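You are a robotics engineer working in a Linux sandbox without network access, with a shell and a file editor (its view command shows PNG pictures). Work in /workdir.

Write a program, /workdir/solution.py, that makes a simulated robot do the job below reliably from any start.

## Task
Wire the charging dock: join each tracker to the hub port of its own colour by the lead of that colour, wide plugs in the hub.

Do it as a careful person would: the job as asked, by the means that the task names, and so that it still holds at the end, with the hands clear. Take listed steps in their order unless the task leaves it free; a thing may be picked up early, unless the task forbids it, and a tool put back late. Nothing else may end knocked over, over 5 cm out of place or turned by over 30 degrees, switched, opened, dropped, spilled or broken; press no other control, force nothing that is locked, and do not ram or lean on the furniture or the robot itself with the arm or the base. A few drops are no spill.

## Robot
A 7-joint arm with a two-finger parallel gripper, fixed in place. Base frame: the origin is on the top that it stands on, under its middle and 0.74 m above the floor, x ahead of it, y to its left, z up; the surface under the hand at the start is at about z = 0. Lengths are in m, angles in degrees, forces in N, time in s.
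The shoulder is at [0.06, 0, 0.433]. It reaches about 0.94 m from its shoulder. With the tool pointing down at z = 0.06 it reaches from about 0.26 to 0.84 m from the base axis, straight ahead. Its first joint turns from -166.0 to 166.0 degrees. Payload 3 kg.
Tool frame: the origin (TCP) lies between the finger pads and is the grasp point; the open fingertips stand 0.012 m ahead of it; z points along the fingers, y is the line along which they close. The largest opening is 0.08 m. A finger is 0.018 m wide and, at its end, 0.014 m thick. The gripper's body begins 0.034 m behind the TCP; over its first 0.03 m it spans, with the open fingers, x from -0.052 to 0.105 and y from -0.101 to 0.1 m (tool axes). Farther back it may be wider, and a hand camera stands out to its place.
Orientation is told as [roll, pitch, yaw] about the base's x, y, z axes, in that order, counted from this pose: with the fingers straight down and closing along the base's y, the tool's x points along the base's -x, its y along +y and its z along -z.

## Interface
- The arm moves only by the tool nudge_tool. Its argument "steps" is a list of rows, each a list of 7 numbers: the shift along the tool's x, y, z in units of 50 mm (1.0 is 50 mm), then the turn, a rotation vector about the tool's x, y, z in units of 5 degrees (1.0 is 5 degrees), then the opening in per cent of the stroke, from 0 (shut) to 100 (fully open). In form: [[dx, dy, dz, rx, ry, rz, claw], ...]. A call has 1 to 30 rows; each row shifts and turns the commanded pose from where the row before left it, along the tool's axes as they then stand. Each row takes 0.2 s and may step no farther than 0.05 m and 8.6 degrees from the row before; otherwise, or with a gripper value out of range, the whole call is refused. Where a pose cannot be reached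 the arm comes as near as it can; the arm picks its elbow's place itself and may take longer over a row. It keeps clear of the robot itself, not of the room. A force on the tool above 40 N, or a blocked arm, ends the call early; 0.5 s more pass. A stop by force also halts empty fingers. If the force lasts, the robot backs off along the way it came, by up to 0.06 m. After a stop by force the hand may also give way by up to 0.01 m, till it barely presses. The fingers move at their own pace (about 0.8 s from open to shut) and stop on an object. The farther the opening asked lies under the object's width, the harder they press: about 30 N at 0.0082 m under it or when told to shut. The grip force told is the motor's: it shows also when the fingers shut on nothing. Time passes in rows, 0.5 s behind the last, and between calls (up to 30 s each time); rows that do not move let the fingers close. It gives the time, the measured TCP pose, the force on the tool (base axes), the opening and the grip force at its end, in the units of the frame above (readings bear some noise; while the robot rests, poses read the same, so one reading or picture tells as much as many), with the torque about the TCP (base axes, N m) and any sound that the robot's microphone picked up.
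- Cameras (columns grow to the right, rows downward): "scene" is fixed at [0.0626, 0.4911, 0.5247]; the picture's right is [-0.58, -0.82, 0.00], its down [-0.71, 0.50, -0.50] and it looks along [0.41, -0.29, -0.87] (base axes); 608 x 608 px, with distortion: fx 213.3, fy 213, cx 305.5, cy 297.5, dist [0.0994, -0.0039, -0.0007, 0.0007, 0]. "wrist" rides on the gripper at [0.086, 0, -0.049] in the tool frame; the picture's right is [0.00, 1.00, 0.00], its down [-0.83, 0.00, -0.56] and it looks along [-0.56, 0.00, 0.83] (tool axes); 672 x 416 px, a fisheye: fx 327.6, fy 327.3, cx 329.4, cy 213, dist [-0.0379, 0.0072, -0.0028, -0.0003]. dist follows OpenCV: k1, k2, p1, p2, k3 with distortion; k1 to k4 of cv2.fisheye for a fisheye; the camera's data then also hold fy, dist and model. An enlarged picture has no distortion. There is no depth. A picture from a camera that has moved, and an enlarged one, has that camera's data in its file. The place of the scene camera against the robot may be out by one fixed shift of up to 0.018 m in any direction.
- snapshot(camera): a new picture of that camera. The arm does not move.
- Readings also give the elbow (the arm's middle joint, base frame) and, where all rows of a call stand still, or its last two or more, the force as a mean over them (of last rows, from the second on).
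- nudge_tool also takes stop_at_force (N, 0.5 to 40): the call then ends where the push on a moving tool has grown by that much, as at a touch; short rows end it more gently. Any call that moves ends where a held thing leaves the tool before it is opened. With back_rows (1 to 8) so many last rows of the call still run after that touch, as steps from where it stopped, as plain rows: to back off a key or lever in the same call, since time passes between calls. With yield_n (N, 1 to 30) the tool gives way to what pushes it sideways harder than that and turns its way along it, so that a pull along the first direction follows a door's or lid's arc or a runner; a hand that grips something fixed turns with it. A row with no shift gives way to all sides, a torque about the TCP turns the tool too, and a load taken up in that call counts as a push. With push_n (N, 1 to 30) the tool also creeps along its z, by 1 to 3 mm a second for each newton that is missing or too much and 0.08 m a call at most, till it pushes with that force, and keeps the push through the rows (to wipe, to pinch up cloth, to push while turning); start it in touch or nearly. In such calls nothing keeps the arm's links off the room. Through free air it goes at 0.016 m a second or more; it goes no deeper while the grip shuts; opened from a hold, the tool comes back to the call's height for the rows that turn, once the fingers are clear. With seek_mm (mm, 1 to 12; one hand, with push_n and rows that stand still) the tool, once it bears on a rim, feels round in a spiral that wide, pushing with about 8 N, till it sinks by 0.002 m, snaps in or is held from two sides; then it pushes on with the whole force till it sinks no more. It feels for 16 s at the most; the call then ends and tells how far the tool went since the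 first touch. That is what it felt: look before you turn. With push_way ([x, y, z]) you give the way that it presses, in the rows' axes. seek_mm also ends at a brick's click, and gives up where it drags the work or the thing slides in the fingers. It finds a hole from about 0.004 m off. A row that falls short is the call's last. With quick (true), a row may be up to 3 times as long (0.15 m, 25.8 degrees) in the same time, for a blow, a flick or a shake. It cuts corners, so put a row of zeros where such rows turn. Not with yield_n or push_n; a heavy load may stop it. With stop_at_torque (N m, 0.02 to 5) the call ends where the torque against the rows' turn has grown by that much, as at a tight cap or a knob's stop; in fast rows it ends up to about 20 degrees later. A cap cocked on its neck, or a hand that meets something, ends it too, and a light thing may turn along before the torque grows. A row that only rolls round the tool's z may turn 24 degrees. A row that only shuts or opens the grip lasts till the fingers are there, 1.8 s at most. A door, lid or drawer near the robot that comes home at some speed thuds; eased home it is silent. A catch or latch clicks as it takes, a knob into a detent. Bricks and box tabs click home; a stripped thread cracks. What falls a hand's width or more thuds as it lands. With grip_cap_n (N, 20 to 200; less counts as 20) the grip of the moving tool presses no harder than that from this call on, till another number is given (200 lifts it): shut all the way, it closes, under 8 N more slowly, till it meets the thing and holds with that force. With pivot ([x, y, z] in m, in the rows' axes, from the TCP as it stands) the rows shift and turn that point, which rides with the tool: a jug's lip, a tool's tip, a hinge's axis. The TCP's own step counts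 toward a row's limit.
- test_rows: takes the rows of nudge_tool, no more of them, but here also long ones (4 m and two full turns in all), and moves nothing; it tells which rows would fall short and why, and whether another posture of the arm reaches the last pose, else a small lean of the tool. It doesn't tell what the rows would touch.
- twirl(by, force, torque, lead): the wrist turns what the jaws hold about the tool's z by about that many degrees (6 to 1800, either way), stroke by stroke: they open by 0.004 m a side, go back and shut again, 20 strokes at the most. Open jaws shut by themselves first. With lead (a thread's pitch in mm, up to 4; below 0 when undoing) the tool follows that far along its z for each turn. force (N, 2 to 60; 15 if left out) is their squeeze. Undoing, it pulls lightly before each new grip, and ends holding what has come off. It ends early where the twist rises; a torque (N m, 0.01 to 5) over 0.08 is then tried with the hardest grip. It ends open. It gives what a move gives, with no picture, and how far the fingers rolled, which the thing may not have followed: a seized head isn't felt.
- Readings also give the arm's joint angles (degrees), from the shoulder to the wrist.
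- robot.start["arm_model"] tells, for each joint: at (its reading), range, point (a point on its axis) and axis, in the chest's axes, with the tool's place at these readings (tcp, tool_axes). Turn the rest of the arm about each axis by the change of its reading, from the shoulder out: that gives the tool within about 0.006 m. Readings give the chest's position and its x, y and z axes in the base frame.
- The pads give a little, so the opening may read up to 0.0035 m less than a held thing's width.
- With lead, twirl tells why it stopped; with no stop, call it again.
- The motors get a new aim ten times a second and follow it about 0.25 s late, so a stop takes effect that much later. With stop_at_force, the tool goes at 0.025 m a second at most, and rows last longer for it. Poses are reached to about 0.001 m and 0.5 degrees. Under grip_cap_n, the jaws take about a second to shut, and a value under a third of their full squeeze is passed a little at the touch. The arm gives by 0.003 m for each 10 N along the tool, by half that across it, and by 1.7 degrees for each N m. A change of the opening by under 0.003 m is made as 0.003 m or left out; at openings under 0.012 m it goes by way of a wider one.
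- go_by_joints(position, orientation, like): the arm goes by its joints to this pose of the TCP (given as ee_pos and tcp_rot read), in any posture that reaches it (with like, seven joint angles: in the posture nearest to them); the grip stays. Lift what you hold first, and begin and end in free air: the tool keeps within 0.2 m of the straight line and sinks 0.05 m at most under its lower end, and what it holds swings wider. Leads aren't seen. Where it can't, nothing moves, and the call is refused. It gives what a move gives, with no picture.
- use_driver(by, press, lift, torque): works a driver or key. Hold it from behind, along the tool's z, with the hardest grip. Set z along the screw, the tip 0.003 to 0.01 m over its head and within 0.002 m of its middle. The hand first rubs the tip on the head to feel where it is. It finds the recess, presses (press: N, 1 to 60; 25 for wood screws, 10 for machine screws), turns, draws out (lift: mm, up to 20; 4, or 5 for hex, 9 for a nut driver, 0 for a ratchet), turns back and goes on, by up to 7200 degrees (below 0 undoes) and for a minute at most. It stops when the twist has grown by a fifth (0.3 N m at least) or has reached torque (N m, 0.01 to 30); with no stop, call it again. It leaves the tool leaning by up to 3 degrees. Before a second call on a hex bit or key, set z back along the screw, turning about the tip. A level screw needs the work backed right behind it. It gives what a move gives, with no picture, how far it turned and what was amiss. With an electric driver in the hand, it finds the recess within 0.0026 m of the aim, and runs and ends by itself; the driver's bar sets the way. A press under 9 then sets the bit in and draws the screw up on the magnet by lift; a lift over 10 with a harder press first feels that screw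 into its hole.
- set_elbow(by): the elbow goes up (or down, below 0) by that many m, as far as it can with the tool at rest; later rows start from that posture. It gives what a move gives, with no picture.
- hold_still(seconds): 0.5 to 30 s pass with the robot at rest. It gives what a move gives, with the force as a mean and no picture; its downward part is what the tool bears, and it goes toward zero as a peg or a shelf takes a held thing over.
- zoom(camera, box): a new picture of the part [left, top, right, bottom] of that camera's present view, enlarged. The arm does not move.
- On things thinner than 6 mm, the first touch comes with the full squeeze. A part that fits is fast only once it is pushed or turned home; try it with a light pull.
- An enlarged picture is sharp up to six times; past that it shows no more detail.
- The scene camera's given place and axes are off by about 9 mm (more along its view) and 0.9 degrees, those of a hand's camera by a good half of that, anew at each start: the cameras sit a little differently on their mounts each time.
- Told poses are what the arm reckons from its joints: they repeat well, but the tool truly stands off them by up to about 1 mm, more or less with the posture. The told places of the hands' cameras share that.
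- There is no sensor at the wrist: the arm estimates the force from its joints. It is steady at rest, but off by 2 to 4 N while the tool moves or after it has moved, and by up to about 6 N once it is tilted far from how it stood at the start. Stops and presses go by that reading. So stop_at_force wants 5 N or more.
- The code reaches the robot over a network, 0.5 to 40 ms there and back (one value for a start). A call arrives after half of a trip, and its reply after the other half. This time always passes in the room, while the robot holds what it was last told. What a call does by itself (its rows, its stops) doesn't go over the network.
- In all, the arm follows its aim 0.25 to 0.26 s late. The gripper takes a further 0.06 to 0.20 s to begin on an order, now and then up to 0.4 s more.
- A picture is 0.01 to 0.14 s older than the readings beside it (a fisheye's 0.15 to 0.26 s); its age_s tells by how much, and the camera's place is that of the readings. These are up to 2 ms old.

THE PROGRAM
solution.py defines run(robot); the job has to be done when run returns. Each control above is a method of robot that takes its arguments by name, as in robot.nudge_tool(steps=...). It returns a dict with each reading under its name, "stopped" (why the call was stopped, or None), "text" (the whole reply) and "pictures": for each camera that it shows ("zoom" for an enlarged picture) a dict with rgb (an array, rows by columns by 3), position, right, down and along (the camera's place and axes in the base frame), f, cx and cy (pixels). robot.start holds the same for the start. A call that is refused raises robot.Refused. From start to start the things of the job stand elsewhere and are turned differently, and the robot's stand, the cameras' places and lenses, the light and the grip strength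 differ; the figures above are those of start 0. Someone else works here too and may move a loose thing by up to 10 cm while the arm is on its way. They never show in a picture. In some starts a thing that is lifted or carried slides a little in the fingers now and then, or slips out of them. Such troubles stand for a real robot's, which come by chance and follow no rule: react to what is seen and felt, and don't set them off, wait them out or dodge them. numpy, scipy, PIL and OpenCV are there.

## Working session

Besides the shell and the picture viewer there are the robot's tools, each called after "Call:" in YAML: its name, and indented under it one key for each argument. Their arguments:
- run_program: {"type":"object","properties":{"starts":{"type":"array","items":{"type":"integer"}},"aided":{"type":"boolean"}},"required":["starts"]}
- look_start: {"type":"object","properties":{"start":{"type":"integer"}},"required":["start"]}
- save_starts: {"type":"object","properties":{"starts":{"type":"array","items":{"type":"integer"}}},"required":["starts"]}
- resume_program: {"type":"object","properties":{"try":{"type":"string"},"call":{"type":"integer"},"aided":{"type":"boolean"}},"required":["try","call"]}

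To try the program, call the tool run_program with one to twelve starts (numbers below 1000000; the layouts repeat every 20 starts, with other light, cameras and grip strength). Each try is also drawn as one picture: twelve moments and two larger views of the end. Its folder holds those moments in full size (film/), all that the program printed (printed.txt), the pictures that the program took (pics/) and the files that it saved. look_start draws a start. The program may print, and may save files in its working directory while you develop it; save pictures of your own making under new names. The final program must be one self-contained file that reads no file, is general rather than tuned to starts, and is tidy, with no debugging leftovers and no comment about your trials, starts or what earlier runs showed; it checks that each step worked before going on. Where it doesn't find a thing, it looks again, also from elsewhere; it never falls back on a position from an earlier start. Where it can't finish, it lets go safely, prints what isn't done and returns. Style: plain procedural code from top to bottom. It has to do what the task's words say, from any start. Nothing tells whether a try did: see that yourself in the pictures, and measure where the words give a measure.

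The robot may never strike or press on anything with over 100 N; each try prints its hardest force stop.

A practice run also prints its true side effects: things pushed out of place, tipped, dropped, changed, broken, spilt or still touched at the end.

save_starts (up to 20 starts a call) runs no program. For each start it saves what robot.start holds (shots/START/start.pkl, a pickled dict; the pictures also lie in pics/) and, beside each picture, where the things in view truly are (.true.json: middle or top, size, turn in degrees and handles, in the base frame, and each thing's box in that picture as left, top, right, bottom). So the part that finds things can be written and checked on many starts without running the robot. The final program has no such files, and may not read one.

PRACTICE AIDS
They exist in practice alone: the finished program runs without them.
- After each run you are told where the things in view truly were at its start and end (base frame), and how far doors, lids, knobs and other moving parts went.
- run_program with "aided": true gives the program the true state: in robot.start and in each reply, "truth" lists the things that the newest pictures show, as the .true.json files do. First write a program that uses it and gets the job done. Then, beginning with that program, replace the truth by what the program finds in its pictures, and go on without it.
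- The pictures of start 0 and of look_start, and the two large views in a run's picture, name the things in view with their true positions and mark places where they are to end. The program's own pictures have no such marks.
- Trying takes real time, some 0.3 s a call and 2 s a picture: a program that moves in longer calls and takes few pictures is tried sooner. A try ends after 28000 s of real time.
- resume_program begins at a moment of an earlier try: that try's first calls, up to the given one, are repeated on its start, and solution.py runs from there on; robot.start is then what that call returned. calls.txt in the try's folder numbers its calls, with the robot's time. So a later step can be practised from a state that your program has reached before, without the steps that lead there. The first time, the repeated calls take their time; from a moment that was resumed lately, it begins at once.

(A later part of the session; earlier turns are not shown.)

View /tmp/m.png

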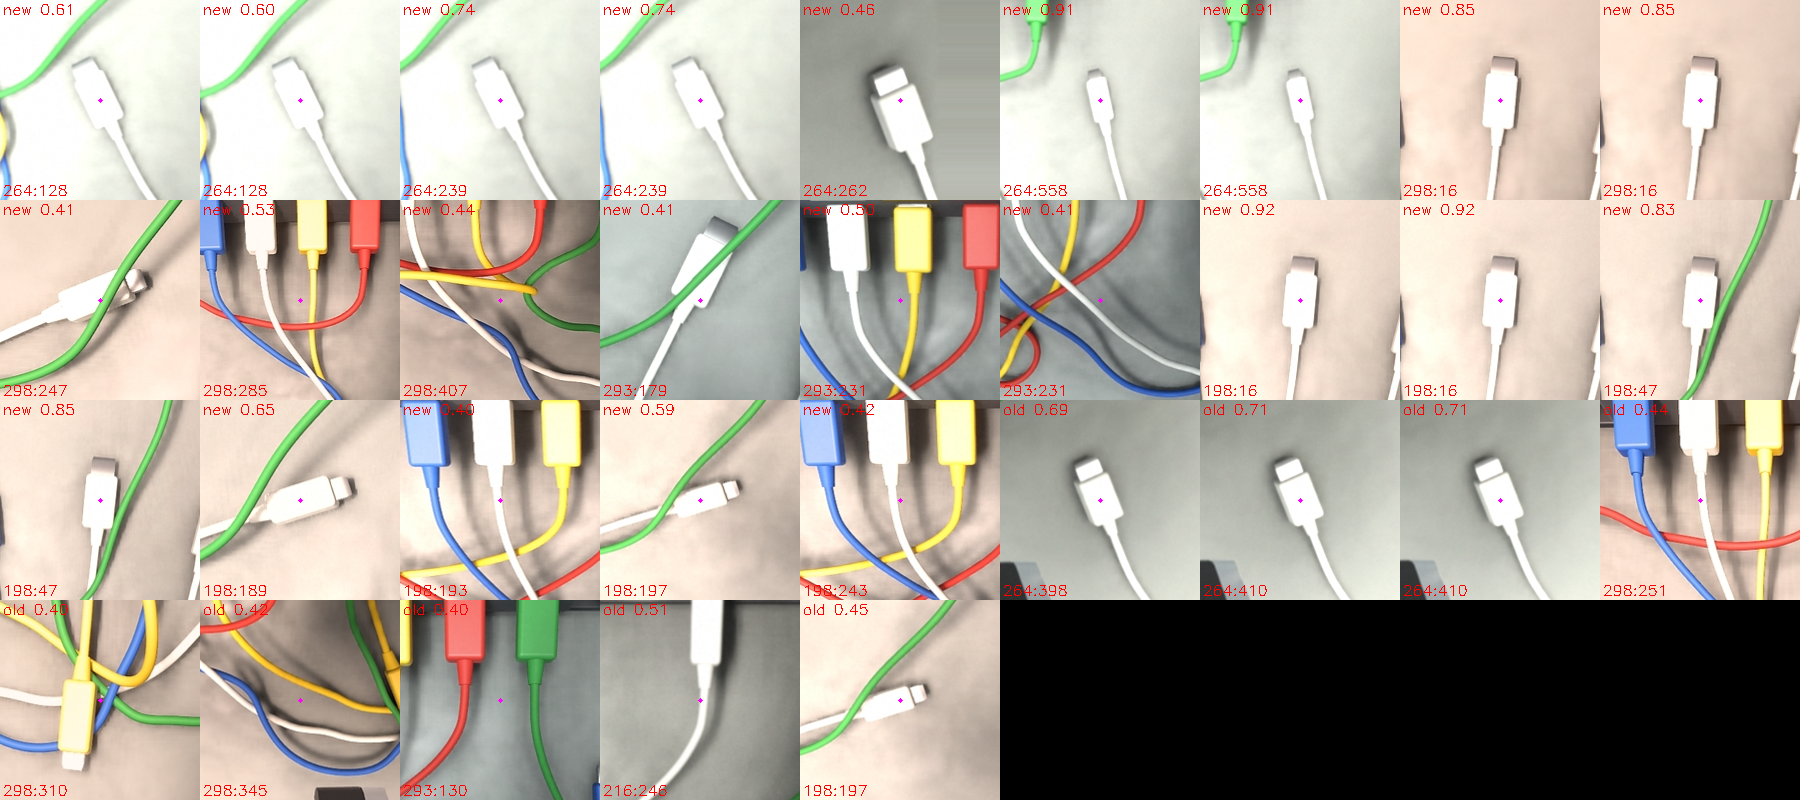

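```bash
cd /workdir; ls; ls dev; wc -l src/*.py; cat dev/mk.sh; cat dev/harness.py
```

```text
MUJOCO_LOG.TXT
__pycache__
dev
pics
runs
shots
solution.py
src
start0
a.png
b.png
ba0.py
ba1.py
cal.py
calcmp.py
ci.py
cv.py
det.py
e1.py
e10.py
e2.py
e3.py
e4.py
e5.py
e6.py
e7.py
e8.py
e9.py
ex1.py
fake.py
ff.py
first.py
fit.py
flat.py
fv.sh
gh.py
harness.py
hub.py
ih2.py
ih3.py
inhand.py
inhand034.pkl
ins.py
ins2.py
ins3.py
lay.py
layouts.pkl
lib0.py
load.py
m_scene0.png
m_scene1.png
m_wrist0.png
m_wrist1.png
mk.sh
mont.py
mp.py
ops.py
ord.sh
ov.py
phys.py
pl0.py
pl1.py
recal.py
recal2.py
rp.py
rs.sh
rv.sh
sec.py
show.py
six.py
six_all.py
six_b.py
six_cal.py
six_rep.py
six_val.py
src_013
src_014
src_015
src_017
src_018
src_019
src_022
src_023
src_024
src_025
src_034
src_035
src_037
src_041
src_042
stub.py
sv.py
t1.py
t10.py
t2.py
t3.py
t4.py
t5.py
t6.py
t7.py
t8.py
t9.py
t_hand.py
top0.py
tr.py
tr.sh
trouble.py
tv0.py
tv1.py
wdiff.py
wset.pkl
wset.py
wshow.py
wtest.py
x0.py
x1.py
x2.py
y0.py
y1.py
y2.py
y3.py
y4.py
zm.py
   158 src/a_base.py
   118 src/b_arm.py
   233 src/c_dock.py
   215 src/d_plugs.py
    79 src/d_qheld.py
   260 src/e_bench.py
   262 src/f_grip.py
   494 src/g_run.py
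  1819 total
#!/bin/bash
cd /workdir; cat src/[a-z]_*.py "$@" dev/harness.py > solution.py; python3 -m py_compile solution.py && wc -l solution.py


import pickle as _pickle, time as _time
_inner = run
np.set_printoptions(suppress=True, linewidth=200, legacy='1.25')
LOG = []
class _Spy:
    def __init__(s, robot):
        s._r = robot; s.start = robot.start; s.Refused = robot.Refused; s.n = 0; s.truth = {}
        s.f = open('log.pkl', 'wb'); _pickle.dump(('start', {}, robot.start), s.f); s.keep(robot.start)
    def keep(s, r):
        for t in r.get('truth', []) or []: s.truth[t['name']] = t
    def __getattr__(s, name):
        f = getattr(s._r, name)
        def call(**kw):
            r = f(**kw); s.n += 1; s.keep(r)
            q = dict(r); q['pictures'] = {c: {k: v for k, v in p.items() if k != 'rgb'} for c, p in r.get('pictures', {}).items()}
            _pickle.dump((name, kw, q), s.f); s.f.flush()
            if 'ee_pos' in r:
                print('  #%d' % s.n, r['t'], r['ee_pos'], r['tcp_rot'], 'F', r['force'], 'w', r['gripper_width'], r['grasp_force'], [round(j) for j in r['joint angles']], r.get('heard', ''), r['stopped'] or '', file=s.out)
            else: print('  #%d' % s.n, name, kw if name != 'test_rows' else r['text'], file=s.out)
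            s.out.flush()
            return r
        return call
def run(robot):
    import builtins
    spy = _Spy(robot); spy.out = open('trace.txt', 'w'); plain = builtins.print
    def both(*a, **k):
        if 'file' in k: return plain(*a, **k)
        plain(*a, file=spy.out); spy.out.flush()
        if str(a[0]).startswith(('Not', 'All')): plain(*a)
    globals()['print'] = both
    t0 = _time.time()
    try: _inner(spy)
    finally: plain('real s', round(_time.time() - t0), 'cpu', round(_time.process_time(), 1))
```

```bash
cd /workdir; cat src/a_base.py src/b_arm.py
```

```text
"""Wire the charging dock: each lead joins the hub port and the tracker of its colour."""
import functools
import itertools

import cv2
import numpy as np
from scipy import ndimage
from scipy.optimize import least_squares, linear_sum_assignment
from scipy.spatial import ConvexHull
from scipy.spatial.transform import Rotation

UP = np.array([0.0, 0.0, 1.0])
COLOURS = ("red", "yellow", "green", "blue", "white")
HUES = {"red": 3.0, "yellow": 52.0, "green": 125.0, "blue": 217.0}

# The dock's build, in its own frame: x along it, y out of the ports' face, z up from the bench.
HUB_PITCH = 0.029
HUB_TOP = 0.0562
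LABEL_WIDTH = 0.0222
TOP_LABEL_Y = (-0.0019, -0.0226)
FRONT_LABEL_Z = (0.0448, 0.0532)
PORT_Z = 0.034
RIMS = {"wide": (0.0139, 0.0063), "narrow": (0.0097, 0.0043)}
FIRST_TRACKER, TRACKER_PITCH = 0.118, 0.072

# The plugs' build: width and thickness of the body and of the metal tip, lengths from the body's middle, and where that rests.
BODY = {"wide": (0.0158, 0.009), "narrow": (0.0118, 0.009), "on edge": (0.009, 0.013)}
METAL = {"wide": (0.012, 0.0042), "narrow": (0.0083, 0.0023)}
TIP = {"wide": 0.0225, "narrow": 0.020}
SHOULDER = -0.013
COLLAR_HOLD = SHOULDER - 0.0106
COLLAR_END = -0.0225
LYING_Z = 0.0045
SEATED_Y = 0.0147
CORD_LENGTH, CORD_STEP = 0.34, 0.004

# Held by more cord than this, a plug can only be dragged.
STIFF_CORD = 0.065

# Once the dock is measured, all places are told in its frame. WAY leads into the ports.
WAY = np.array([0.0, -1.0, 0.0])
WAY_YAW = -np.pi / 2
NOSE_UP = np.cross(WAY, UP)
CARRY_Z = 0.09
BENCH_EDGE = 0.245
EDGE_DIRECTIONS = 16
MAP_CORNER, MAP_CELL, MAP_SHAPE = np.array([-0.42, 0.0]), 0.001, (300, 840)

# How much it matters to catch a bit of a loose cord, of a plug, or of a cord that is plugged in.
LOOSE, THICK, TIED = 0.24, 0.48, 0.6
MOST_TRIES, MOST_RESEATS, MOST_STEPS = 30, 9, 200

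# The robot's build: the corner of the plate that it stands on, and its hand in the tool frame.
PLATE_CORNER = np.array([0.156, 0.221, 0.101])
FINGERTIP = 0.012
CAMERA_AT = np.array([0.0855, 0.0, -0.0495])
FINGER_THICKNESS = 0.014
TOOL_DOWN = np.diag([-1.0, 1.0, -1.0])


def unit(v):
    return v / (np.linalg.norm(v, axis=-1, keepdims=True) + 1e-12)


def spin(rotvec):
    return Rotation.from_rotvec(rotvec).as_matrix()


def heading(angle):
    return np.array([np.cos(angle), np.sin(angle), 0.0])


def angle_between(a, b):
    return np.degrees(np.linalg.norm(Rotation.from_matrix(a.T @ b).as_rotvec()))


# ---------------------------------------------------------------- cameras

def make_view(picture, mount=None):
    """A picture with its camera; mount holds the shift and the turn found by calibration."""
    view = dict(picture)
    view["told_axes"] = Rotation.from_matrix(np.array([picture[k] for k in ("right", "down", "along")]).T).as_matrix()
    return mounted(view, np.zeros(6) if mount is None else mount)


def mounted(view, mount):
    told = view["told_axes"]
    return dict(view, axes=told @ spin(mount[3:]), centre=view["position"] + told @ mount[:3], focal=view["f"])


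def lens_radius(view, tangent):
    """Distance from the picture's middle, in focal lengths, of a ray that has this tangent."""
    k = view.get("dist")
    if k is None:
        return tangent
    if view["model"] == "fisheye":
        a = np.arctan(tangent)
        return a * np.polyval([k[3], k[2], k[1], k[0], 1.0], a * a)
    return tangent * np.polyval([k[1], k[0], 1.0], tangent * tangent)


def project(view, points):
    q = (points - view["centre"]) @ view["axes"]
    xy = q[..., :2] / np.maximum(q[..., 2:], 1e-3)
    if view.get("dist") is not None:
        r = np.linalg.norm(xy, axis=-1, keepdims=True) + 1e-9
        xy = xy * lens_radius(view, r) / r
    return xy * view["focal"] + [view["cx"], view["cy"]]


def rays(view, pixels):
    xy = (np.asarray(pixels, float) - [view["cx"], view["cy"]]) / view["focal"]
    if view.get("dist") is not None:
        tangents = np.tan(np.linspace(0, 1.3 if view["model"] == "fisheye" else 1.15, 400))
        r = np.linalg.norm(xy, axis=-1, keepdims=True) + 1e-9
        xy = xy * np.interp(r, lens_radius(view, tangents), tangents) / r
    return np.concatenate([xy, np.ones_like(xy[..., :1])], -1) @ view["axes"].T


def on_level(view, pixels, z):
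    d = rays(view, pixels)
    return view["centre"] + d * (z - view["centre"][2]) / np.minimum(d[..., 2:], -1e-3)


def in_picture(view, pixels, margin=4):
    rows, columns = view["rgb"].shape[:2]
    return (pixels.min(-1) > margin) & (pixels[..., 0] < columns - margin) & (pixels[..., 1] < rows - margin)


def sample(image, pixels):
    """The picture's values at pixels of any shape (..., 2)."""
    flat = pixels.reshape(-1, 2).astype(np.float32)
    padded = np.resize(flat, (len(flat) // 1024 + 1, 1024, 2))
    values = cv2.remap(image, padded[..., 0], padded[..., 1], cv2.INTER_LINEAR, borderMode=cv2.BORDER_REPLICATE)
    return values.reshape(-1, *image.shape[2:])[:len(flat)].reshape(pixels.shape[:-1] + image.shape[2:])


def balanced(rgb):
    """The picture without its colour cast, as floats. What was burnt out stays white."""
    image = rgb.astype(np.float32)
    some = image[::6, ::6].reshape(-1, 3)
    top = some.max(1)
    grey = some[(top > 50) & (top < 250) & (some.min(1) > 0.65 * top)]
    if len(grey) > 50:
        cast = np.median(grey / grey.mean(1, keepdims=True), axis=0)
        image = np.minimum(image * (cast.max() / cast), 255)
    return image


def hue_and_strength(image):
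    """The hue and saturation of a balanced picture. Yellow pales where red and green are both burnt out, so there it counts double."""
    hue, strength, value = cv2.split(cv2.cvtColor(image, cv2.COLOR_RGB2HSV))
    burnt = np.clip((image[..., :2].min(-1) - 240) / 12, 0, 1)
    return hue, np.maximum(strength, np.minimum(strength * (1 + burnt), 0.45)) * np.clip(value / 40, 0, 1)


def near_hue(hue, colour):
    return np.abs((hue - HUES[colour] + 180) % 360 - 180) < 24


# ---------------------------------------------------------------- the arm

def tool_axes(way, tilt, roll=0.0):
    """Fingers leaning by tilt degrees from straight down toward the level direction way, camera ahead, rolled about way."""
    t = np.radians(tilt)
    x, z = way * np.cos(t) + UP * np.sin(t), way * np.sin(t) - UP * np.cos(t)
    return spin(way * np.radians(roll)) @ np.array([x, np.cross(z, x), z]).T


def bearing(axes):
    """How far the hand is turned from facing along WAY. The wrist's end stops lie near half a turn."""
    return np.arctan2(axes[0, 0], -axes[1, 0])


def tcp_of(tip, axes):
    """The TCP's place with the fingertips' middle at tip."""
    return tip - FINGERTIP * axes[:, 2]


def note(arm, reply):
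    """Keep the readings of a reply, in the frame that the arm works in."""
    arm["reply"] = reply
    arm["pos"] = (np.array(reply["ee_pos"], float) - arm["origin"]) @ arm["frame"]
    arm["axes"] = arm["frame"].T @ Rotation.from_euler("xyz", reply["tcp_rot"], degrees=True).as_matrix() @ TOOL_DOWN
    arm["width"] = reply["gripper_width"]
    arm["popped"] |= "pop" in str(reply.get("heard", ""))
    arm["snapped"] |= "snap" in str(reply.get("heard", ""))
    if reply["stopped"] or "aim" not in arm:
        arm["aim"], arm["aim_axes"] = arm["pos"], arm["axes"]
    return reply


def work_from(arm, origin, frame):
    """Leave the base frame for one with this origin and these axes."""
    arm["aim"], arm["aim_axes"] = (arm["aim"] - origin) @ frame, frame.T @ arm["aim_axes"]
    arm["origin"], arm["frame"] = origin, frame
    note(arm, arm["reply"])


def leg(pos=None, axes=None, opening=None, step=0.045, rows=1):
    """One stretch of a move; what is left out stays as it is."""
    return pos, axes, opening, step, rows


def rows_of(arm, legs, most_turn):
    """The rows that run these legs, and the commanded pose and opening after each."""
    rows, aims = [], []
    pos, axes, opening = arm["aim"], arm["aim_axes"], arm["opening"]
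    for to, to_axes, to_opening, step, least in legs:
        to, to_axes = pos if to is None else to, axes if to_axes is None else to_axes
        opening = opening if to_opening is None else to_opening
        halfway = [((pos + to) / 2, tool_axes(WAY, 14))] if abs(bearing(to_axes) - bearing(axes)) > 3 else []
        for end, end_axes in halfway + [(to, to_axes)]:
            turn = Rotation.from_matrix(axes.T @ end_axes).as_rotvec()
            count = int(np.ceil(max(least, np.linalg.norm(end - pos) / step, np.degrees(np.linalg.norm(turn)) / most_turn)))
            shift = (end - pos) / count
            for _ in range(count):
                rows.append(np.r_[axes.T @ shift / 0.05, np.degrees(turn) / count / 5, opening / 0.0008].tolist())
                pos, axes = pos + shift, axes @ spin(turn / count)
                aims.append((pos, axes, opening))
    return rows, aims


def in_reach(arm, *poses):
    """Whether the arm could pass through these poses in turn."""
    if any(abs(bearing(axes)) > 2.8 for _, axes in poses):
        return False
    rows, _ = rows_of(arm, [leg(pos, axes, step=1.0) for pos, axes in poses], 60)
    return "every row is in reach" in arm["robot"].test_rows(steps=rows)["text"]


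def move(arm, *legs, **options):
    """Run the legs, in as few calls as may be. False where the arm was stopped."""
    rows, aims = rows_of(arm, legs, 8.3)
    for first in range(0, len(rows), 30):
        arm["aim"], arm["aim_axes"], arm["opening"] = aims[min(first + 30, len(rows)) - 1]
        if note(arm, arm["robot"].nudge_tool(steps=rows[first:first + 30], **options))["stopped"]:
            return False
    return True


def fly(arm, *legs):
    """A move that ends in free air, where the measured pose has to agree with the commanded one."""
    done = move(arm, *legs)
    arrived = np.linalg.norm(arm["pos"] - arm["aim"]) < 0.004 and angle_between(arm["axes"], arm["aim_axes"]) < 2.5
    share = 0.6 if arrived else 1.0
    arm["aim"] = arm["aim"] + share * (arm["pos"] - arm["aim"])
    arm["aim_axes"] = arm["aim_axes"] @ spin(share * Rotation.from_matrix(arm["aim_axes"].T @ arm["axes"]).as_rotvec())
    return done and arrived


def above(pos, z=CARRY_Z):
    return np.array([pos[0], pos[1], z])


def rise(arm):
    """The legs, if any, that bring the hand straight up to where it may travel."""
    return [leg(above(arm["aim"]), step=0.025)] if arm["aim"][2] < CARRY_Z - 0.01 else []


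def look(arm, size=None, middle=(330, 208)):
    """A picture from the hand: the whole of it, or a square of that size enlarged."""
    if size is None:
        picture = arm["robot"].snapshot(camera="wrist")["pictures"]["wrist"]
    else:
        left, top = int(np.clip(middle[0] - size / 2, 0, 672 - size)), int(np.clip(middle[1] - size / 2, 0, 416 - size))
        picture = arm["robot"].zoom(camera="wrist", box=[left, top, left + size, top + size])["pictures"]["zoom"]
    view = make_view(picture, arm["mount"])
    return dict(view, centre=(view["centre"] - arm["origin"]) @ arm["frame"], axes=arm["frame"].T @ view["axes"],
                tool=arm["pos"], tool_axes=arm["axes"])


def camera_to(arm, place, way, tilt):
    """Bring the hand's camera to that place and let the arm come to rest."""
    axes = tool_axes(way, tilt)
    return fly(arm, *rise(arm), leg(place - axes @ CAMERA_AT, axes), leg())
```

```bash
cd /workdir; cat src/c_dock.py src/d_plugs.py
```

```text
# ---------------------------------------------------------------- the dock

def colour_patches(view):
    """Compact coloured patches, as if they lay level with the hub's top: (colour, middle, area)."""
    hue, strength = hue_and_strength(balanced(view["rgb"]))
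    patches = []
    for colour in HUES:
        mask = near_hue(hue, colour) & (strength > 0.25) & (view["rgb"].max(2) > 50)
        for outline in cv2.findContours(mask.astype(np.uint8), cv2.RETR_EXTERNAL, cv2.CHAIN_APPROX_SIMPLE)[0]:
            if cv2.contourArea(outline) < 12:
                continue
            flat = (on_level(view, outline[:, 0], HUB_TOP)[:, :2] * 1000).astype(np.float32)
            middle, sides, _ = cv2.minAreaRect(flat)
            area = cv2.contourArea(flat)
            if 13 < min(sides) and max(sides) < 52 and area > 0.6 * sides[0] * sides[1]:
                patches.append((colour, np.r_[np.array(middle) / 1000, HUB_TOP], area / 1e6))
    return patches


def find_hub(view):
    """The row of five labels on the hub's top: its middle, its direction and the colours along it."""
    patches = colour_patches(view)
    labels = [p for p in patches if 0.00022 < p[2] < 0.0008]
    best = None
    for row in itertools.product(*[[p for p in labels if p[0] == colour] for colour in HUES]):
        points = np.array([p[1] for p in row])
        if np.ptp(points, axis=0).max() > 5 * HUB_PITCH:
            continue
        along = np.linalg.svd(points - points.mean(0))[2][0]
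        slots = np.round((points @ along - (points @ along).min()) / HUB_PITCH).astype(int)
        if len(set(slots)) < 4 or slots.max() > 4:
            continue
        first = (points - np.outer(slots * HUB_PITCH, along)).mean(0)
        misfit = np.abs(points - first - np.outer(slots * HUB_PITCH, along)).max()
        free = [s for s in range(slots.max() - 4, 5) if s not in slots]
        shades = [sample(view["rgb"], project(view, first + along * s * HUB_PITCH)).min() for s in free]
        slots = np.r_[slots, free[int(np.argmax(shades))]]
        if misfit < 0.006 and (best is None or misfit < best[0]):
            best = (misfit, first + along * slots.mean() * HUB_PITCH, along, [COLOURS[i] for i in np.argsort(slots)])
    if best is None:
        return None
    _, middle, along, order = best
    # The trackers' discs stand behind the line of the labels, which tells the front from the back.
    out = np.cross(UP, along)
    behind = [(place - middle) @ out for _, place, area in patches
              if area > 0.0009 and 0.09 < abs((place - middle) @ along) < 0.3 and 0.006 < abs((place - middle) @ out) < 0.035]
    if not behind:
        return None
    if np.median(behind) > 0:
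        along, order = -along, order[::-1]
    return {"middle": middle, "yaw": np.arctan2(along[1], along[0]), "order": order}


def hub_again(view, hub):
    """The hub's place anew, from three or more labels that agree on how far it stands from the known place. None without them."""
    labels = [((hub["order"].index(colour) - 2) * HUB_PITCH, place) for colour, place, area in colour_patches(view) if area < 0.0009]
    middles = [place - x * heading(hub["yaw"]) for x, place in labels]
    groups = [[label for label, other in zip(labels, middles) if np.linalg.norm(other - middle) < 0.008]
              for middle in middles if np.linalg.norm(middle - hub["middle"]) < 0.05]
    group = max(groups, key=len, default=[])
    if len({x for x, _ in group}) < 3:
        return None
    along, middle = np.polyfit([x for x, _ in group], [place for _, place in group], 1)
    return dict(hub, middle=middle, yaw=np.arctan2(along[1], along[0]))


def dock_points(pose, local):
    """Points of the dock's frame in the base frame; pose is the hub's front foot and the dock's yaw."""
    return np.asarray(local) @ spin(UP * pose[3]).T + pose[:3]


def rim_corners(x, kind):
    w, h = np.array(RIMS[kind]) / 2
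    return [[x - w, 0, PORT_Z - h], [x + w, 0, PORT_Z - h], [x + w, 0, PORT_Z + h], [x - w, 0, PORT_Z + h]]


def hub_outlines():
    """The rectangles printed on the hub, as (corners, is a thin line, lies on the top)."""
    outlines = []
    for x in np.arange(-2, 3) * HUB_PITCH:
        a, b = x - LABEL_WIDTH / 2, x + LABEL_WIDTH / 2
        (y0, y1), (z0, z1) = TOP_LABEL_Y, FRONT_LABEL_Z
        outlines.append(([[a, y0, HUB_TOP], [b, y0, HUB_TOP], [b, y1, HUB_TOP], [a, y1, HUB_TOP]], False, True))
        outlines.append(([[a, 0, z0], [b, 0, z0], [b, 0, z1], [a, 0, z1]], False, False))
        outlines.append((rim_corners(x, "wide"), True, False))
    return outlines


def outline_marks(view, pose, outlines, reach):
    """Where the rectangles' sides show, within reach pixels: (points on the dock, pixels, normals).

    A bright label looks larger than it is, so only the shift that opposite sides share is counted."""
    corners = np.array([o[0] for o in outlines])
    sides = np.roll(corners, -1, 1) - corners
    local = (corners[:, :, None] + sides[:, :, None] * np.array([[0.25], [0.5], [0.75]])).reshape(-1, 3)
    thin, on_top = (np.repeat([o[i] for o in outlines], 12) for i in (1, 2))
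    pixels = project(view, dock_points(pose, local))
    along = unit(project(view, dock_points(pose, local + np.repeat(sides.reshape(-1, 3), 3, 0) * 0.01)) - pixels)
    outward = pixels - project(view, dock_points(pose, np.repeat(corners.mean(1), 12, 0)))
    normals = along[:, ::-1] * [1, -1]
    half = (outward * normals).sum(1)
    normals *= np.sign(half)[:, None]
    steps = np.arange(-reach - 1, reach + 1.1, 0.25)
    probes = pixels[:, None, None] + normals[:, None, None] * steps[:, None, None] \
        + along[:, None, None] * np.arange(-2, 3)[:, None]
    shade = sample(cv2.GaussianBlur(view["rgb"].max(2).astype(np.float32), (0, 0), 0.8), probes).mean(2)
    score = np.where(thin[:, None], 4 * shade[:, 4:-4] - 2 * (shade[:, 8:] + shade[:, :-8]), shade[:, :-8] - shade[:, 8:])
    steps, peak = steps[4:-4], score.argmax(1)
    weights = np.maximum(score - 0.6 * score.max(1)[:, None], 0) * (np.abs(steps - steps[peak][:, None]) < 2)
    shifts = (weights * steps).sum(1) / (weights.sum(1) + 1e-9)
    opposite = np.roll(np.arange(len(local)).reshape(-1, 4, 3), 2, 1)[..., ::-1].ravel()
    found = pixels + normals * (shifts - shifts[opposite])[:, None] / 2
    facing = unit(view["centre"] - dock_points(pose, local)) @ heading(pose[3] + np.pi / 2)
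    good = (score.max(1) > 8) & (peak > 0) & (peak < len(steps) - 1) & in_picture(view, pixels, 8) \
        & (on_top | (facing > 0.4)) & (np.abs(half) > 2)
    good = good & good[opposite]
    return local[good], found[good], normals[good]


def fit_mount(views, marks, mount, pose):
    """The camera's mount and the dock's pose that agree best with the marks of all views."""
    def misfit(x):
        parts = [((project(mounted(view, x[:6]), dock_points(x[6:], local)) - found) * normals).sum(1)
                 for view, (local, found, normals) in zip(views, marks)]
        return np.concatenate(parts + [x[:6] / 0.01])
    fit = least_squares(misfit, np.r_[mount, pose], loss="soft_l1", f_scale=0.5, x_scale=0.001, max_nfev=25)
    return fit.x[:6], fit.x[6:], np.median(np.abs(fit.fun))


def rim_offset(view, pose, x, kind):
    """How well a port's rim shows near its place on the face, and how far it stands off that place."""
    grid = np.stack(np.meshgrid(np.arange(-60, 61), np.arange(-45, 46)), -1) * 0.0002
    local = np.stack([x + grid[..., 0], 0 * grid[..., 0], PORT_Z + grid[..., 1]], -1)
    pixels = project(view, dock_points(pose, local))
    if not in_picture(view, pixels).all():
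        return 0.0, np.zeros(3)
    face = sample(view["rgb"].min(2).astype(np.float32), pixels)
    w, h = np.array(RIMS[kind]) / 2
    edge = np.maximum(np.abs(grid[..., 0]) - w, np.abs(grid[..., 1]) - h)[15:-15, 15:-15]
    score = cv2.matchTemplate(face - cv2.GaussianBlur(face, (0, 0), 8),
                              np.exp(-(edge / 0.0005) ** 2).astype(np.float32), cv2.TM_CCOEFF_NORMED)
    row, column = ndimage.center_of_mass(np.maximum(score - 0.8 * score.max(), 0) + 1e-9)
    return float(score.max()), np.array([column - 15, 0, row - 15]) * 0.0002


def disc_colours(view, pose, x):
    """How much the disc of the tracker at x looks like each colour, by its front part, which the plate never hides."""
    front = np.array([[x + a, b, HUB_TOP] for a in np.linspace(-0.006, 0.006, 9) for b in np.linspace(-0.016, -0.012, 5)])
    shade = sample(balanced(view["rgb"]), project(view, dock_points(pose, front))).mean(0)
    hue, strength = (layer[0, 0] for layer in hue_and_strength(shade[None, None]))
    return [min(strength, 0.4) * (2 * np.cos(np.radians(hue - own)) - 1) for own in HUES.values()] + [0.2 - min(strength, 0.4)]


def most_colourful(views):
    """The place within the arm's reach round which the pictures show most of all the leads' colours."""
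    places = np.stack(np.meshgrid(*2 * [np.arange(-200, 201) * 0.004], 0.03), -1)[:, :, 0]
    shown = np.zeros((len(HUES), *places.shape[:2]), np.float32)
    for view in views:
        hue, strength = hue_and_strength(balanced(view["rgb"]))
        pixels = project(view, places)
        seen = in_picture(view, pixels) & (unit(places - view["centre"]) @ view["axes"][:, 2] > 0.45)
        shown += [sample(np.float32(near_hue(hue, colour) & (strength > 0.4)), pixels) * seen for colour in HUES]
    scores = np.prod([np.minimum(cv2.GaussianBlur(layer, (0, 0), 20), 0.03) + 1e-4 for layer in shown], 0)
    reach = np.linalg.norm(places, axis=-1)
    return places.reshape(-1, 3)[np.argmax(scores * (reach > 0.35) * (reach < 0.62))]


def search_hub(arm, afresh):
    """The hub as the first pictures show it, else, or when asked afresh, from above the coloured things and round them."""
    views = [make_view(arm["robot"].start["pictures"][camera]) for camera in ("wrist", "scene")]
    hub = None if afresh else find_hub(views[0]) or find_hub(views[1])
    for count in range(7):
        if hub:
            break
        place = most_colourful(views)
        way = heading(np.arctan2(place[1], place[0]) - 2.4)
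        camera_to(arm, above(place, 0.35) + 0.03 * min(count, 3) * heading(2.4 * count), way, 34)
        views.append(look(arm))
        hub = find_hub(views[-1]) or find_hub(look(arm, 416))
    return hub


def measure_dock(arm, hub):
    """Calibrate the hand's camera on the hub, take up the dock's frame and give each port's x. None where that fails."""
    views, marks = [], []
    for turn, slant, aside in ((-0.7, 30, 0), (0, -15, 0), (0.7, 35, 0), (0, 45, -0.06), (0, 45, 0.06)):
        way = heading(hub["yaw"] - np.pi / 2 + turn)
        back = UP * np.cos(np.radians(slant)) - way * np.sin(np.radians(slant))
        camera_to(arm, hub["middle"] + heading(hub["yaw"]) * aside + 0.19 * back, way, max(14, slant + 16))
        view = look(arm, 400 if aside else 340, (330, 150))
        seen = hub_again(view, hub)
        if seen:
            hub = seen
            local = np.array([[x * HUB_PITCH, np.mean(TOP_LABEL_Y), HUB_TOP] for x in (-2, 0, 2)])
            pose = np.r_[hub["middle"] - dock_points(np.r_[0, 0, 0, hub["yaw"]], local[1]), hub["yaw"]]
            views.append(view)
            marks.append((np.repeat(local, 2, 0), np.repeat(project(view, dock_points(pose, local)), 2, 0),
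                          np.tile(np.eye(2), (3, 1))))
    if len(views) < 4:
        return None
    outlines = hub_outlines()
    mount, pose, error = fit_mount(views, marks, np.zeros(6), pose)
    for reach, chosen in ((10, outlines[::3]), (7, outlines[::3]), (5, outlines[::3]), (3, outlines), (3, outlines)):
        marks = [outline_marks(mounted(view, mount), pose, chosen, reach) for view in views]
        mount, pose, error = fit_mount(views, marks, mount, pose)
    print("calibration", np.round(mount * 1000, 2), np.round(pose * 1000, 2), round(error, 2), [len(m[0]) for m in marks])  #dbg
    way = heading(pose[3] - np.pi / 2)
    for x in (0.2, -0.2):
        camera_to(arm, dock_points(pose, [x, 0.12, 0.185]), way, 58)
        views.append(look(arm, 360, (330, 150)))
    places = [side * (FIRST_TRACKER + k * TRACKER_PITCH) for side in (-1, 1) for k in range(3)]
    scores = [rim_offset(mounted(views[-2 if x > 0 else -1], mount), pose, x, "narrow")[0] for x in places]
    print("rims", np.round(scores, 2))  #dbg
    if error > 0.7 or sorted(scores)[-5] < 0.4:
        return None
    places = [places[i] for i in np.argsort(scores)[-5:]]
    outlines += [(rim_corners(x, "narrow"), True, False) for x in places]
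    for reach in (4, 3, 3):
        marks = [outline_marks(mounted(view, mount), pose, outlines, reach) for view in views]
        mount, pose, error = fit_mount(views, marks, mount, pose)
    print("calibration", np.round(mount * 1000, 2), np.round(pose * 1000, 2), round(error, 2), [len(m[0]) for m in marks])  #dbg
    matches = np.array([disc_colours(mounted(views[-2 if x > 0 else -1], mount), pose, x) for x in places])
    trackers, colours = linear_sum_assignment(-matches)
    print("discs", places, matches.round(2).tolist())  #dbg
    if matches[trackers, colours].min() < -0.1:
        return None
    ports = {(colour, "wide"): (k - 2) * HUB_PITCH for k, colour in enumerate(hub["order"])}
    ports.update({(COLOURS[colour], "narrow"): places[tracker] for tracker, colour in zip(trackers, colours)})
    arm["mount"] = mount
    work_from(arm, pose[:3], spin(UP * pose[3]))
    return ports


# ---------------------------------------------------------------- seeing plugs

def plug_frames(poses):
    """For poses (x, y, z, yaw) of a plug's body, or in the hand (x, y, z, yaw, pitch, roll): its axes ahead, aside and up, as rows."""
    turns = Rotation.from_euler("ZYX", poses[..., 3:] * (1, -1, 1) if poses.shape[-1] == 6 else poses[..., 3:] * (1, 0, 0))
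    return np.swapaxes(turns.as_matrix(), -1, -2)


@functools.lru_cache(maxsize=None)
def plug_outline(width, thickness):
    """Points on the outline of a plug's body and collar, for each side that it is seen from, and their normals."""
    half, top = width / 2, thickness / 2 - 0.0008
    points = np.zeros((3, 3, 32, 3))
    for ahead, aside in itertools.product((-1, 0, 1), repeat=2):
        marks = []
        for side in (-1, 1):
            level = -top if side == aside else top
            marks += [(a, side * half, level) for a in np.linspace(-0.011, 0.011, 7)]
            marks += [(a, side * (0.0034 + (a - SHOULDER) / 9), 0) for a in (-0.016, -0.018, -0.020)]
            marks += [(SHOULDER, side * (half - b), -top if ahead < 0 else top) for b in (0.0014, 0.0018, 0.0022)]
            marks += [(-SHOULDER, side * b * half, 0.0005 if ahead > 0 else top) for b in (0.15, 0.4, 0.6)]
        points[ahead + 1, aside + 1] = marks
    normals = [normal for side in (-1, 1) for normal in [(0, side, 0)] * 10 + [(-1, 0, 0)] * 3 + [(1, 0, 0)] * 3]
    return points, np.array(normals, float)


def plug_scores(view, evidence, outline, poses, gap):
    """How well the picture shows a plug at each pose, up to 1, by probes that gap inside and outside its outline."""
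    frames = plug_frames(poses)
    toward = np.einsum("nij,nj->ni", frames, unit(view["centre"] - poses[:, :3]))
    facing = (toward[:, :2] > 0.1).astype(int) - (toward[:, :2] < -0.1) + 1
    points, normals = outline[0][facing[:, 0], facing[:, 1]], outline[1]
    probes = np.concatenate([points - normals * gap, points + normals * gap], 1)
    inner, outer = np.split(sample(evidence, project(view, probes @ frames + poses[:, None, :3])), 2, 1)
    return np.tanh(1.5 * np.maximum(inner - outer, -0.2)).mean(1) / np.tanh(1.5)


def softened(view, evidence, point, blur):
    """The part of the evidence round a point, blurred by that length, with the view that belongs to it."""
    scale = view["focal"] / ((point - view["centre"]) @ view["axes"][:, 2])
    shrink = max(1.0, blur * scale / 2)
    half = int(0.04 * scale / shrink)
    corner = project(view, point) - half * shrink
    part = cv2.warpAffine(evidence, np.c_[np.eye(2) * shrink, corner], (2 * half, 2 * half),
                          flags=cv2.INTER_LINEAR | cv2.WARP_INVERSE_MAP, borderMode=cv2.BORDER_REPLICATE)
    part_view = dict(view, focal=view["focal"] / shrink, cx=(view["cx"] - corner[0]) / shrink, cy=(view["cy"] - corner[1]) / shrink)
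    return part_view, cv2.GaussianBlur(part, (0, 0), max(0.3, blur * scale / shrink))


def narrow_down(ranked, middle, spread, stages, count):
    """A random search in a shrinking cloud. For each stage, ranked(stage, guesses) puts the best guesses first."""
    random = np.random.default_rng(0)
    for stage in stages:
        best = ranked(stage, random.multivariate_normal(middle, spread, count, method="eigh"))[:count // 10]
        middle, spread = best.mean(0), 0.3 * spread + np.cov(best.T)
    return middle


def fit_plug(view, evidence, outline, first, play):
    """The best pose near the first one, where play tells the likely error in x, y and yaw: (score, pose)."""
    steps = np.diag(np.insert(play, 2, 0))[[0, 1, 3]]
    soft = {gap: softened(view, evidence, first[:3], 0.5 * gap) for gap in (0.0012, 0.0006)}

    def ranked(gap, guesses):
        return guesses[np.argsort(-plug_scores(*soft[gap], outline, first + guesses @ steps, gap))]

    pose = first + narrow_down(ranked, np.zeros(3), np.eye(3), np.repeat(list(soft), 2), 150) @ steps
    return float(plug_scores(view, evidence, outline, pose[None], 0.0008)[0]), pose


def lead_evidence(view, distance):
    """For each colour a picture that is 0 on the bench and about 1 on a lead of that colour at that distance.

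    White is what is lighter than the bench round it, and what is burnt out is lighter than it shows."""
    scale = view["focal"] / distance
    image = cv2.GaussianBlur(balanced(view["rgb"]), (0, 0), 0.7)
    hue, strength = hue_and_strength(image)
    strength = np.maximum(strength - 0.08, 0)
    near = np.ones((int(0.0015 * scale) | 1,) * 2, np.uint8)
    coloured = strength / np.maximum(cv2.dilate(strength, near), 0.25)
    evidence = {name: coloured * near_hue(hue, name) for name in HUES}
    weakest = cv2.GaussianBlur(np.float32(view["rgb"]), (0, 0), 0.7).min(2)
    evidence["light"] = np.log(weakest + 8) / 0.2
    light = np.log(weakest + 8) + 0.15 * np.clip((weakest - 240) / 13, 0, 1)
    size = max(8, int(len(light) / scale / 0.002))
    small, taken = (cv2.resize(a, (size, size), interpolation=cv2.INTER_AREA) for a in (light, coloured))
    bench = np.maximum(cv2.morphologyEx(small + 9 * (taken > 0.1).astype(np.float32), cv2.MORPH_OPEN, np.ones((13, 13), np.uint8)),
                       cv2.medianBlur((small * 40).astype(np.uint8), 21) / np.float32(40))
    above = np.maximum(light - cv2.resize(bench, light.shape[::-1]) - 0.03, 0) * (strength < 0.1)
    evidence["white"] = above / np.maximum(cv2.dilate(above, near), 0.13)
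    return evidence


def white_cords(light, coloured, scale):
    """A picture that is about 1 on thin bright lines with darker, colourless bench on both sides."""
    shrink = min(1.0, 1 / (0.0006 * scale))
    small, taken = (cv2.resize(a, None, fx=shrink, fy=shrink, interpolation=cv2.INTER_AREA) for a in (light, coloured))
    taken = 5 * np.clip(taken * 6 - 1, 0, 1)
    y, x = np.mgrid[-14:15, -14:15] / (scale * shrink)
    ridge = np.zeros_like(small)
    for angle in np.arange(10) * np.pi / 10:
        along, across = x * np.cos(angle) + y * np.sin(angle), y * np.cos(angle) - x * np.sin(angle)
        strips = [np.exp(-(along / 0.003) ** 2 - ((across - offset) / 0.0006) ** 2) for offset in (0, -0.0034, 0.0034)]
        middle, left, right = (cv2.filter2D(small + sign * taken, -1, strip / strip.sum()) for strip, sign in zip(strips, (-1, 1, 1)))
        ridge = np.maximum(ridge, middle - np.maximum(left, right))
    return np.minimum(cv2.resize(ridge, light.shape[::-1]) / 0.675, 1)


def hide(view, image, corners):
    """Blank the part of a picture that a convex body with these corners covers."""
    pixels = np.clip(project(view, np.asarray(corners)), -8000, 8000).astype(np.int32)
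    cv2.fillConvexPoly(image, cv2.convexHull(pixels), 0)


def box_corners(xs, ys, zs):
    return np.array(list(itertools.product(xs, ys, zs)), float)


def bench_evidence(view):
    """The evidence of a picture from above. Its layer clear is 0 where the dock or the hand hides the bench.

    Under cords it has a layer for each colour that leaves out the bench's pale patches, and with them the white plugs."""
    evidence = lead_evidence(view, view["centre"][2])
    clear = np.ones_like(evidence["light"])
    hide(view, clear, box_corners((-0.30, 0.30), (-0.2, 0.0005), (0, HUB_TOP)))
    hide(view, clear, box_corners((-0.05, 0.011), (-0.11, 0.11), (-0.03, 0.013)) @ view["tool_axes"].T + view["tool"])
    cords = {name: evidence[name] * clear for name in HUES}
    cords["white"] = clear * white_cords(evidence["light"], np.max([evidence[name] for name in HUES], 0), view["focal"] / view["centre"][2])
    return dict(evidence, clear=clear, cords=cords)


def cord_behind(view, layer, poses):
    """For each pose of a plug, how well the layer shows a cord right behind its collar, up to 1."""
    probes = np.array([[(COLLAR_END - back, aside, 0) for aside in np.arange(-4, 5) * 0.001] for back in (0.006, 0.010, 0.014)])
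    return sample(layer, project(view, probes @ plug_frames(poses)[:, None] + poses[:, None, None, :3])).max(2).mean(1)


def find_plugs(view, evidence, colour, seats):
    """The loose plugs that the evidence of one colour shows; seats are the places of this colour's seated plugs.

    A pale patch of the bench may pass for a white plug, and a white plug's bright tip for its collar, but neither has a cord."""
    loose = evidence[colour] * evidence["clear"]
    for x in seats:
        hide(view, loose, box_corners((x - 0.009, x + 0.009), (0, 0.032), (0.030, 0.038)))
    scale = view["focal"] / view["centre"][2]
    solid = (cv2.GaussianBlur(loose, (0, 0), 0.0006 * scale) > 0.5).astype(np.uint8)
    depth = cv2.distanceTransform(solid, cv2.DIST_L2, 3) / scale
    turns, shifts = (g.ravel() for g in np.meshgrid(np.radians(np.arange(0, 360, 10)), np.arange(-3, 4) * 0.003))
    thinner = 0.0004 + 1.2 / scale if colour == "white" else -0.0004
    found = []
    for _ in range(30 if colour == "white" else 5):
        row, column = np.unravel_index(depth.argmax(), depth.shape)
        if depth[row, column] < 0.0034:
            break
        cv2.circle(depth, (int(column), int(row)), int(0.016 * scale), 0, -1)
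        point = on_level(view, [column, row], 0.007)
        poses = np.c_[point[:2] + shifts[:, None] * np.c_[np.cos(turns), np.sin(turns)], 0 * turns + LYING_Z, turns]
        soft = softened(view, loose, point, 0.001)
        corded = 0.25 * cord_behind(view, evidence["cords"][colour], poses) if colour == "white" else 0
        fits = {}
        for shape, (width, thickness) in BODY.items():
            outline = plug_outline(round(width - thinner, 4), thickness)
            scores = plug_scores(*soft, outline, poses, 0.002)
            best = np.argmax(scores + corded)
            fits[shape] = (0.0, None)
            if scores[best] > 0.4:
                fits[shape] = fit_plug(view, loose, outline, poses[best], (0.0015, 0.0015, 0.08))
        shape = max(fits, key=lambda name: fits[name][0])
        score, pose = fits[shape]
        if score > 0.4 and (colour != "white" or score > 0.68 or follow_cord(view, evidence, colour, pose, lying, 0.03)[2].sum() > 3):
            found.append({"colour": colour, "score": score, "pose": pose, "on edge": shape == "on edge",
                          "wideness": -0.05 if shape == "on edge" else fits["wide"][0] - fits["narrow"][0]})
    return found


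def hanging(places):
    """The places, each at the height at which a cord from a seated plug would pass it."""
    return np.concatenate([places[..., :2], np.interp(places[..., 1:2], (0.045, 0.09, 0.16), (PORT_Z, 0.025, 0.005))], -1)


def lying(places):
    return np.concatenate([places[..., :2], np.full_like(places[..., :1], 0.004)], -1)


def cord_layer(view, evidence, colour, without):
    """The evidence of one colour's cord, blanked along these places."""
    layer = evidence["cords"][colour].copy()
    for place in without:
        hide(view, layer, place + box_corners((-0.0035, 0.0035), (-0.0035, 0.0035), (0,)))
    return layer


def follow_cord(view, evidence, colour, pose, level, length, without=(), gap=0.04):
    """Trace the cord of a plug at this pose, up to a longer gap than that: its places, its directions, and where it is seen."""
    soft = cv2.GaussianBlur(cord_layer(view, evidence, colour, without), (0, 0), 0.001 * view["focal"] / view["centre"][2])
    rear = pose[:3] + COLLAR_END * heading(pose[3])
    start = on_level(view, project(view, rear), level(rear)[2])
    bends = np.linspace(-0.24, 0.24, 7)
    paths, scores = np.array([[[start[0], start[1], pose[3] + np.pi, 1.0]]]), np.zeros(1)
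    for _ in range(int(length / CORD_STEP)):
        angles = (paths[:, -1, 2:3] + bends).ravel()
        places = np.repeat(paths[:, -1, :2], len(bends), 0) + CORD_STEP * np.c_[np.cos(angles), np.sin(angles)]
        pixels = project(view, level(places))
        in_view = in_picture(view, pixels) & (sample(evidence["clear"], pixels) > 0.5)
        seen = sample(soft, pixels) * in_view
        totals = (scores[:, None] - 3 * bends ** 2).ravel() + np.where(in_view, np.minimum(1.5 * seen, 0.8), 0.4 * (places[:, 1] > 0.01))
        order = np.argsort(-totals)
        unlike = np.unique(np.round(np.c_[places / 0.0015, angles / 0.08])[order], axis=0, return_index=True)[1]
        kept = order[np.sort(unlike)[:400]]
        paths, scores = np.concatenate([paths[kept // len(bends)], np.c_[places, angles, seen][kept, None]], 1), totals[kept]
    shown = np.flatnonzero(paths[0, :, 3] > 0.45)
    path = paths[0, :shown[np.argmax(np.diff(shown, append=np.inf) > gap / CORD_STEP)] + 1]
    return level(path[:, :2]), path[:, 2], path[:, 3] > 0.45
```

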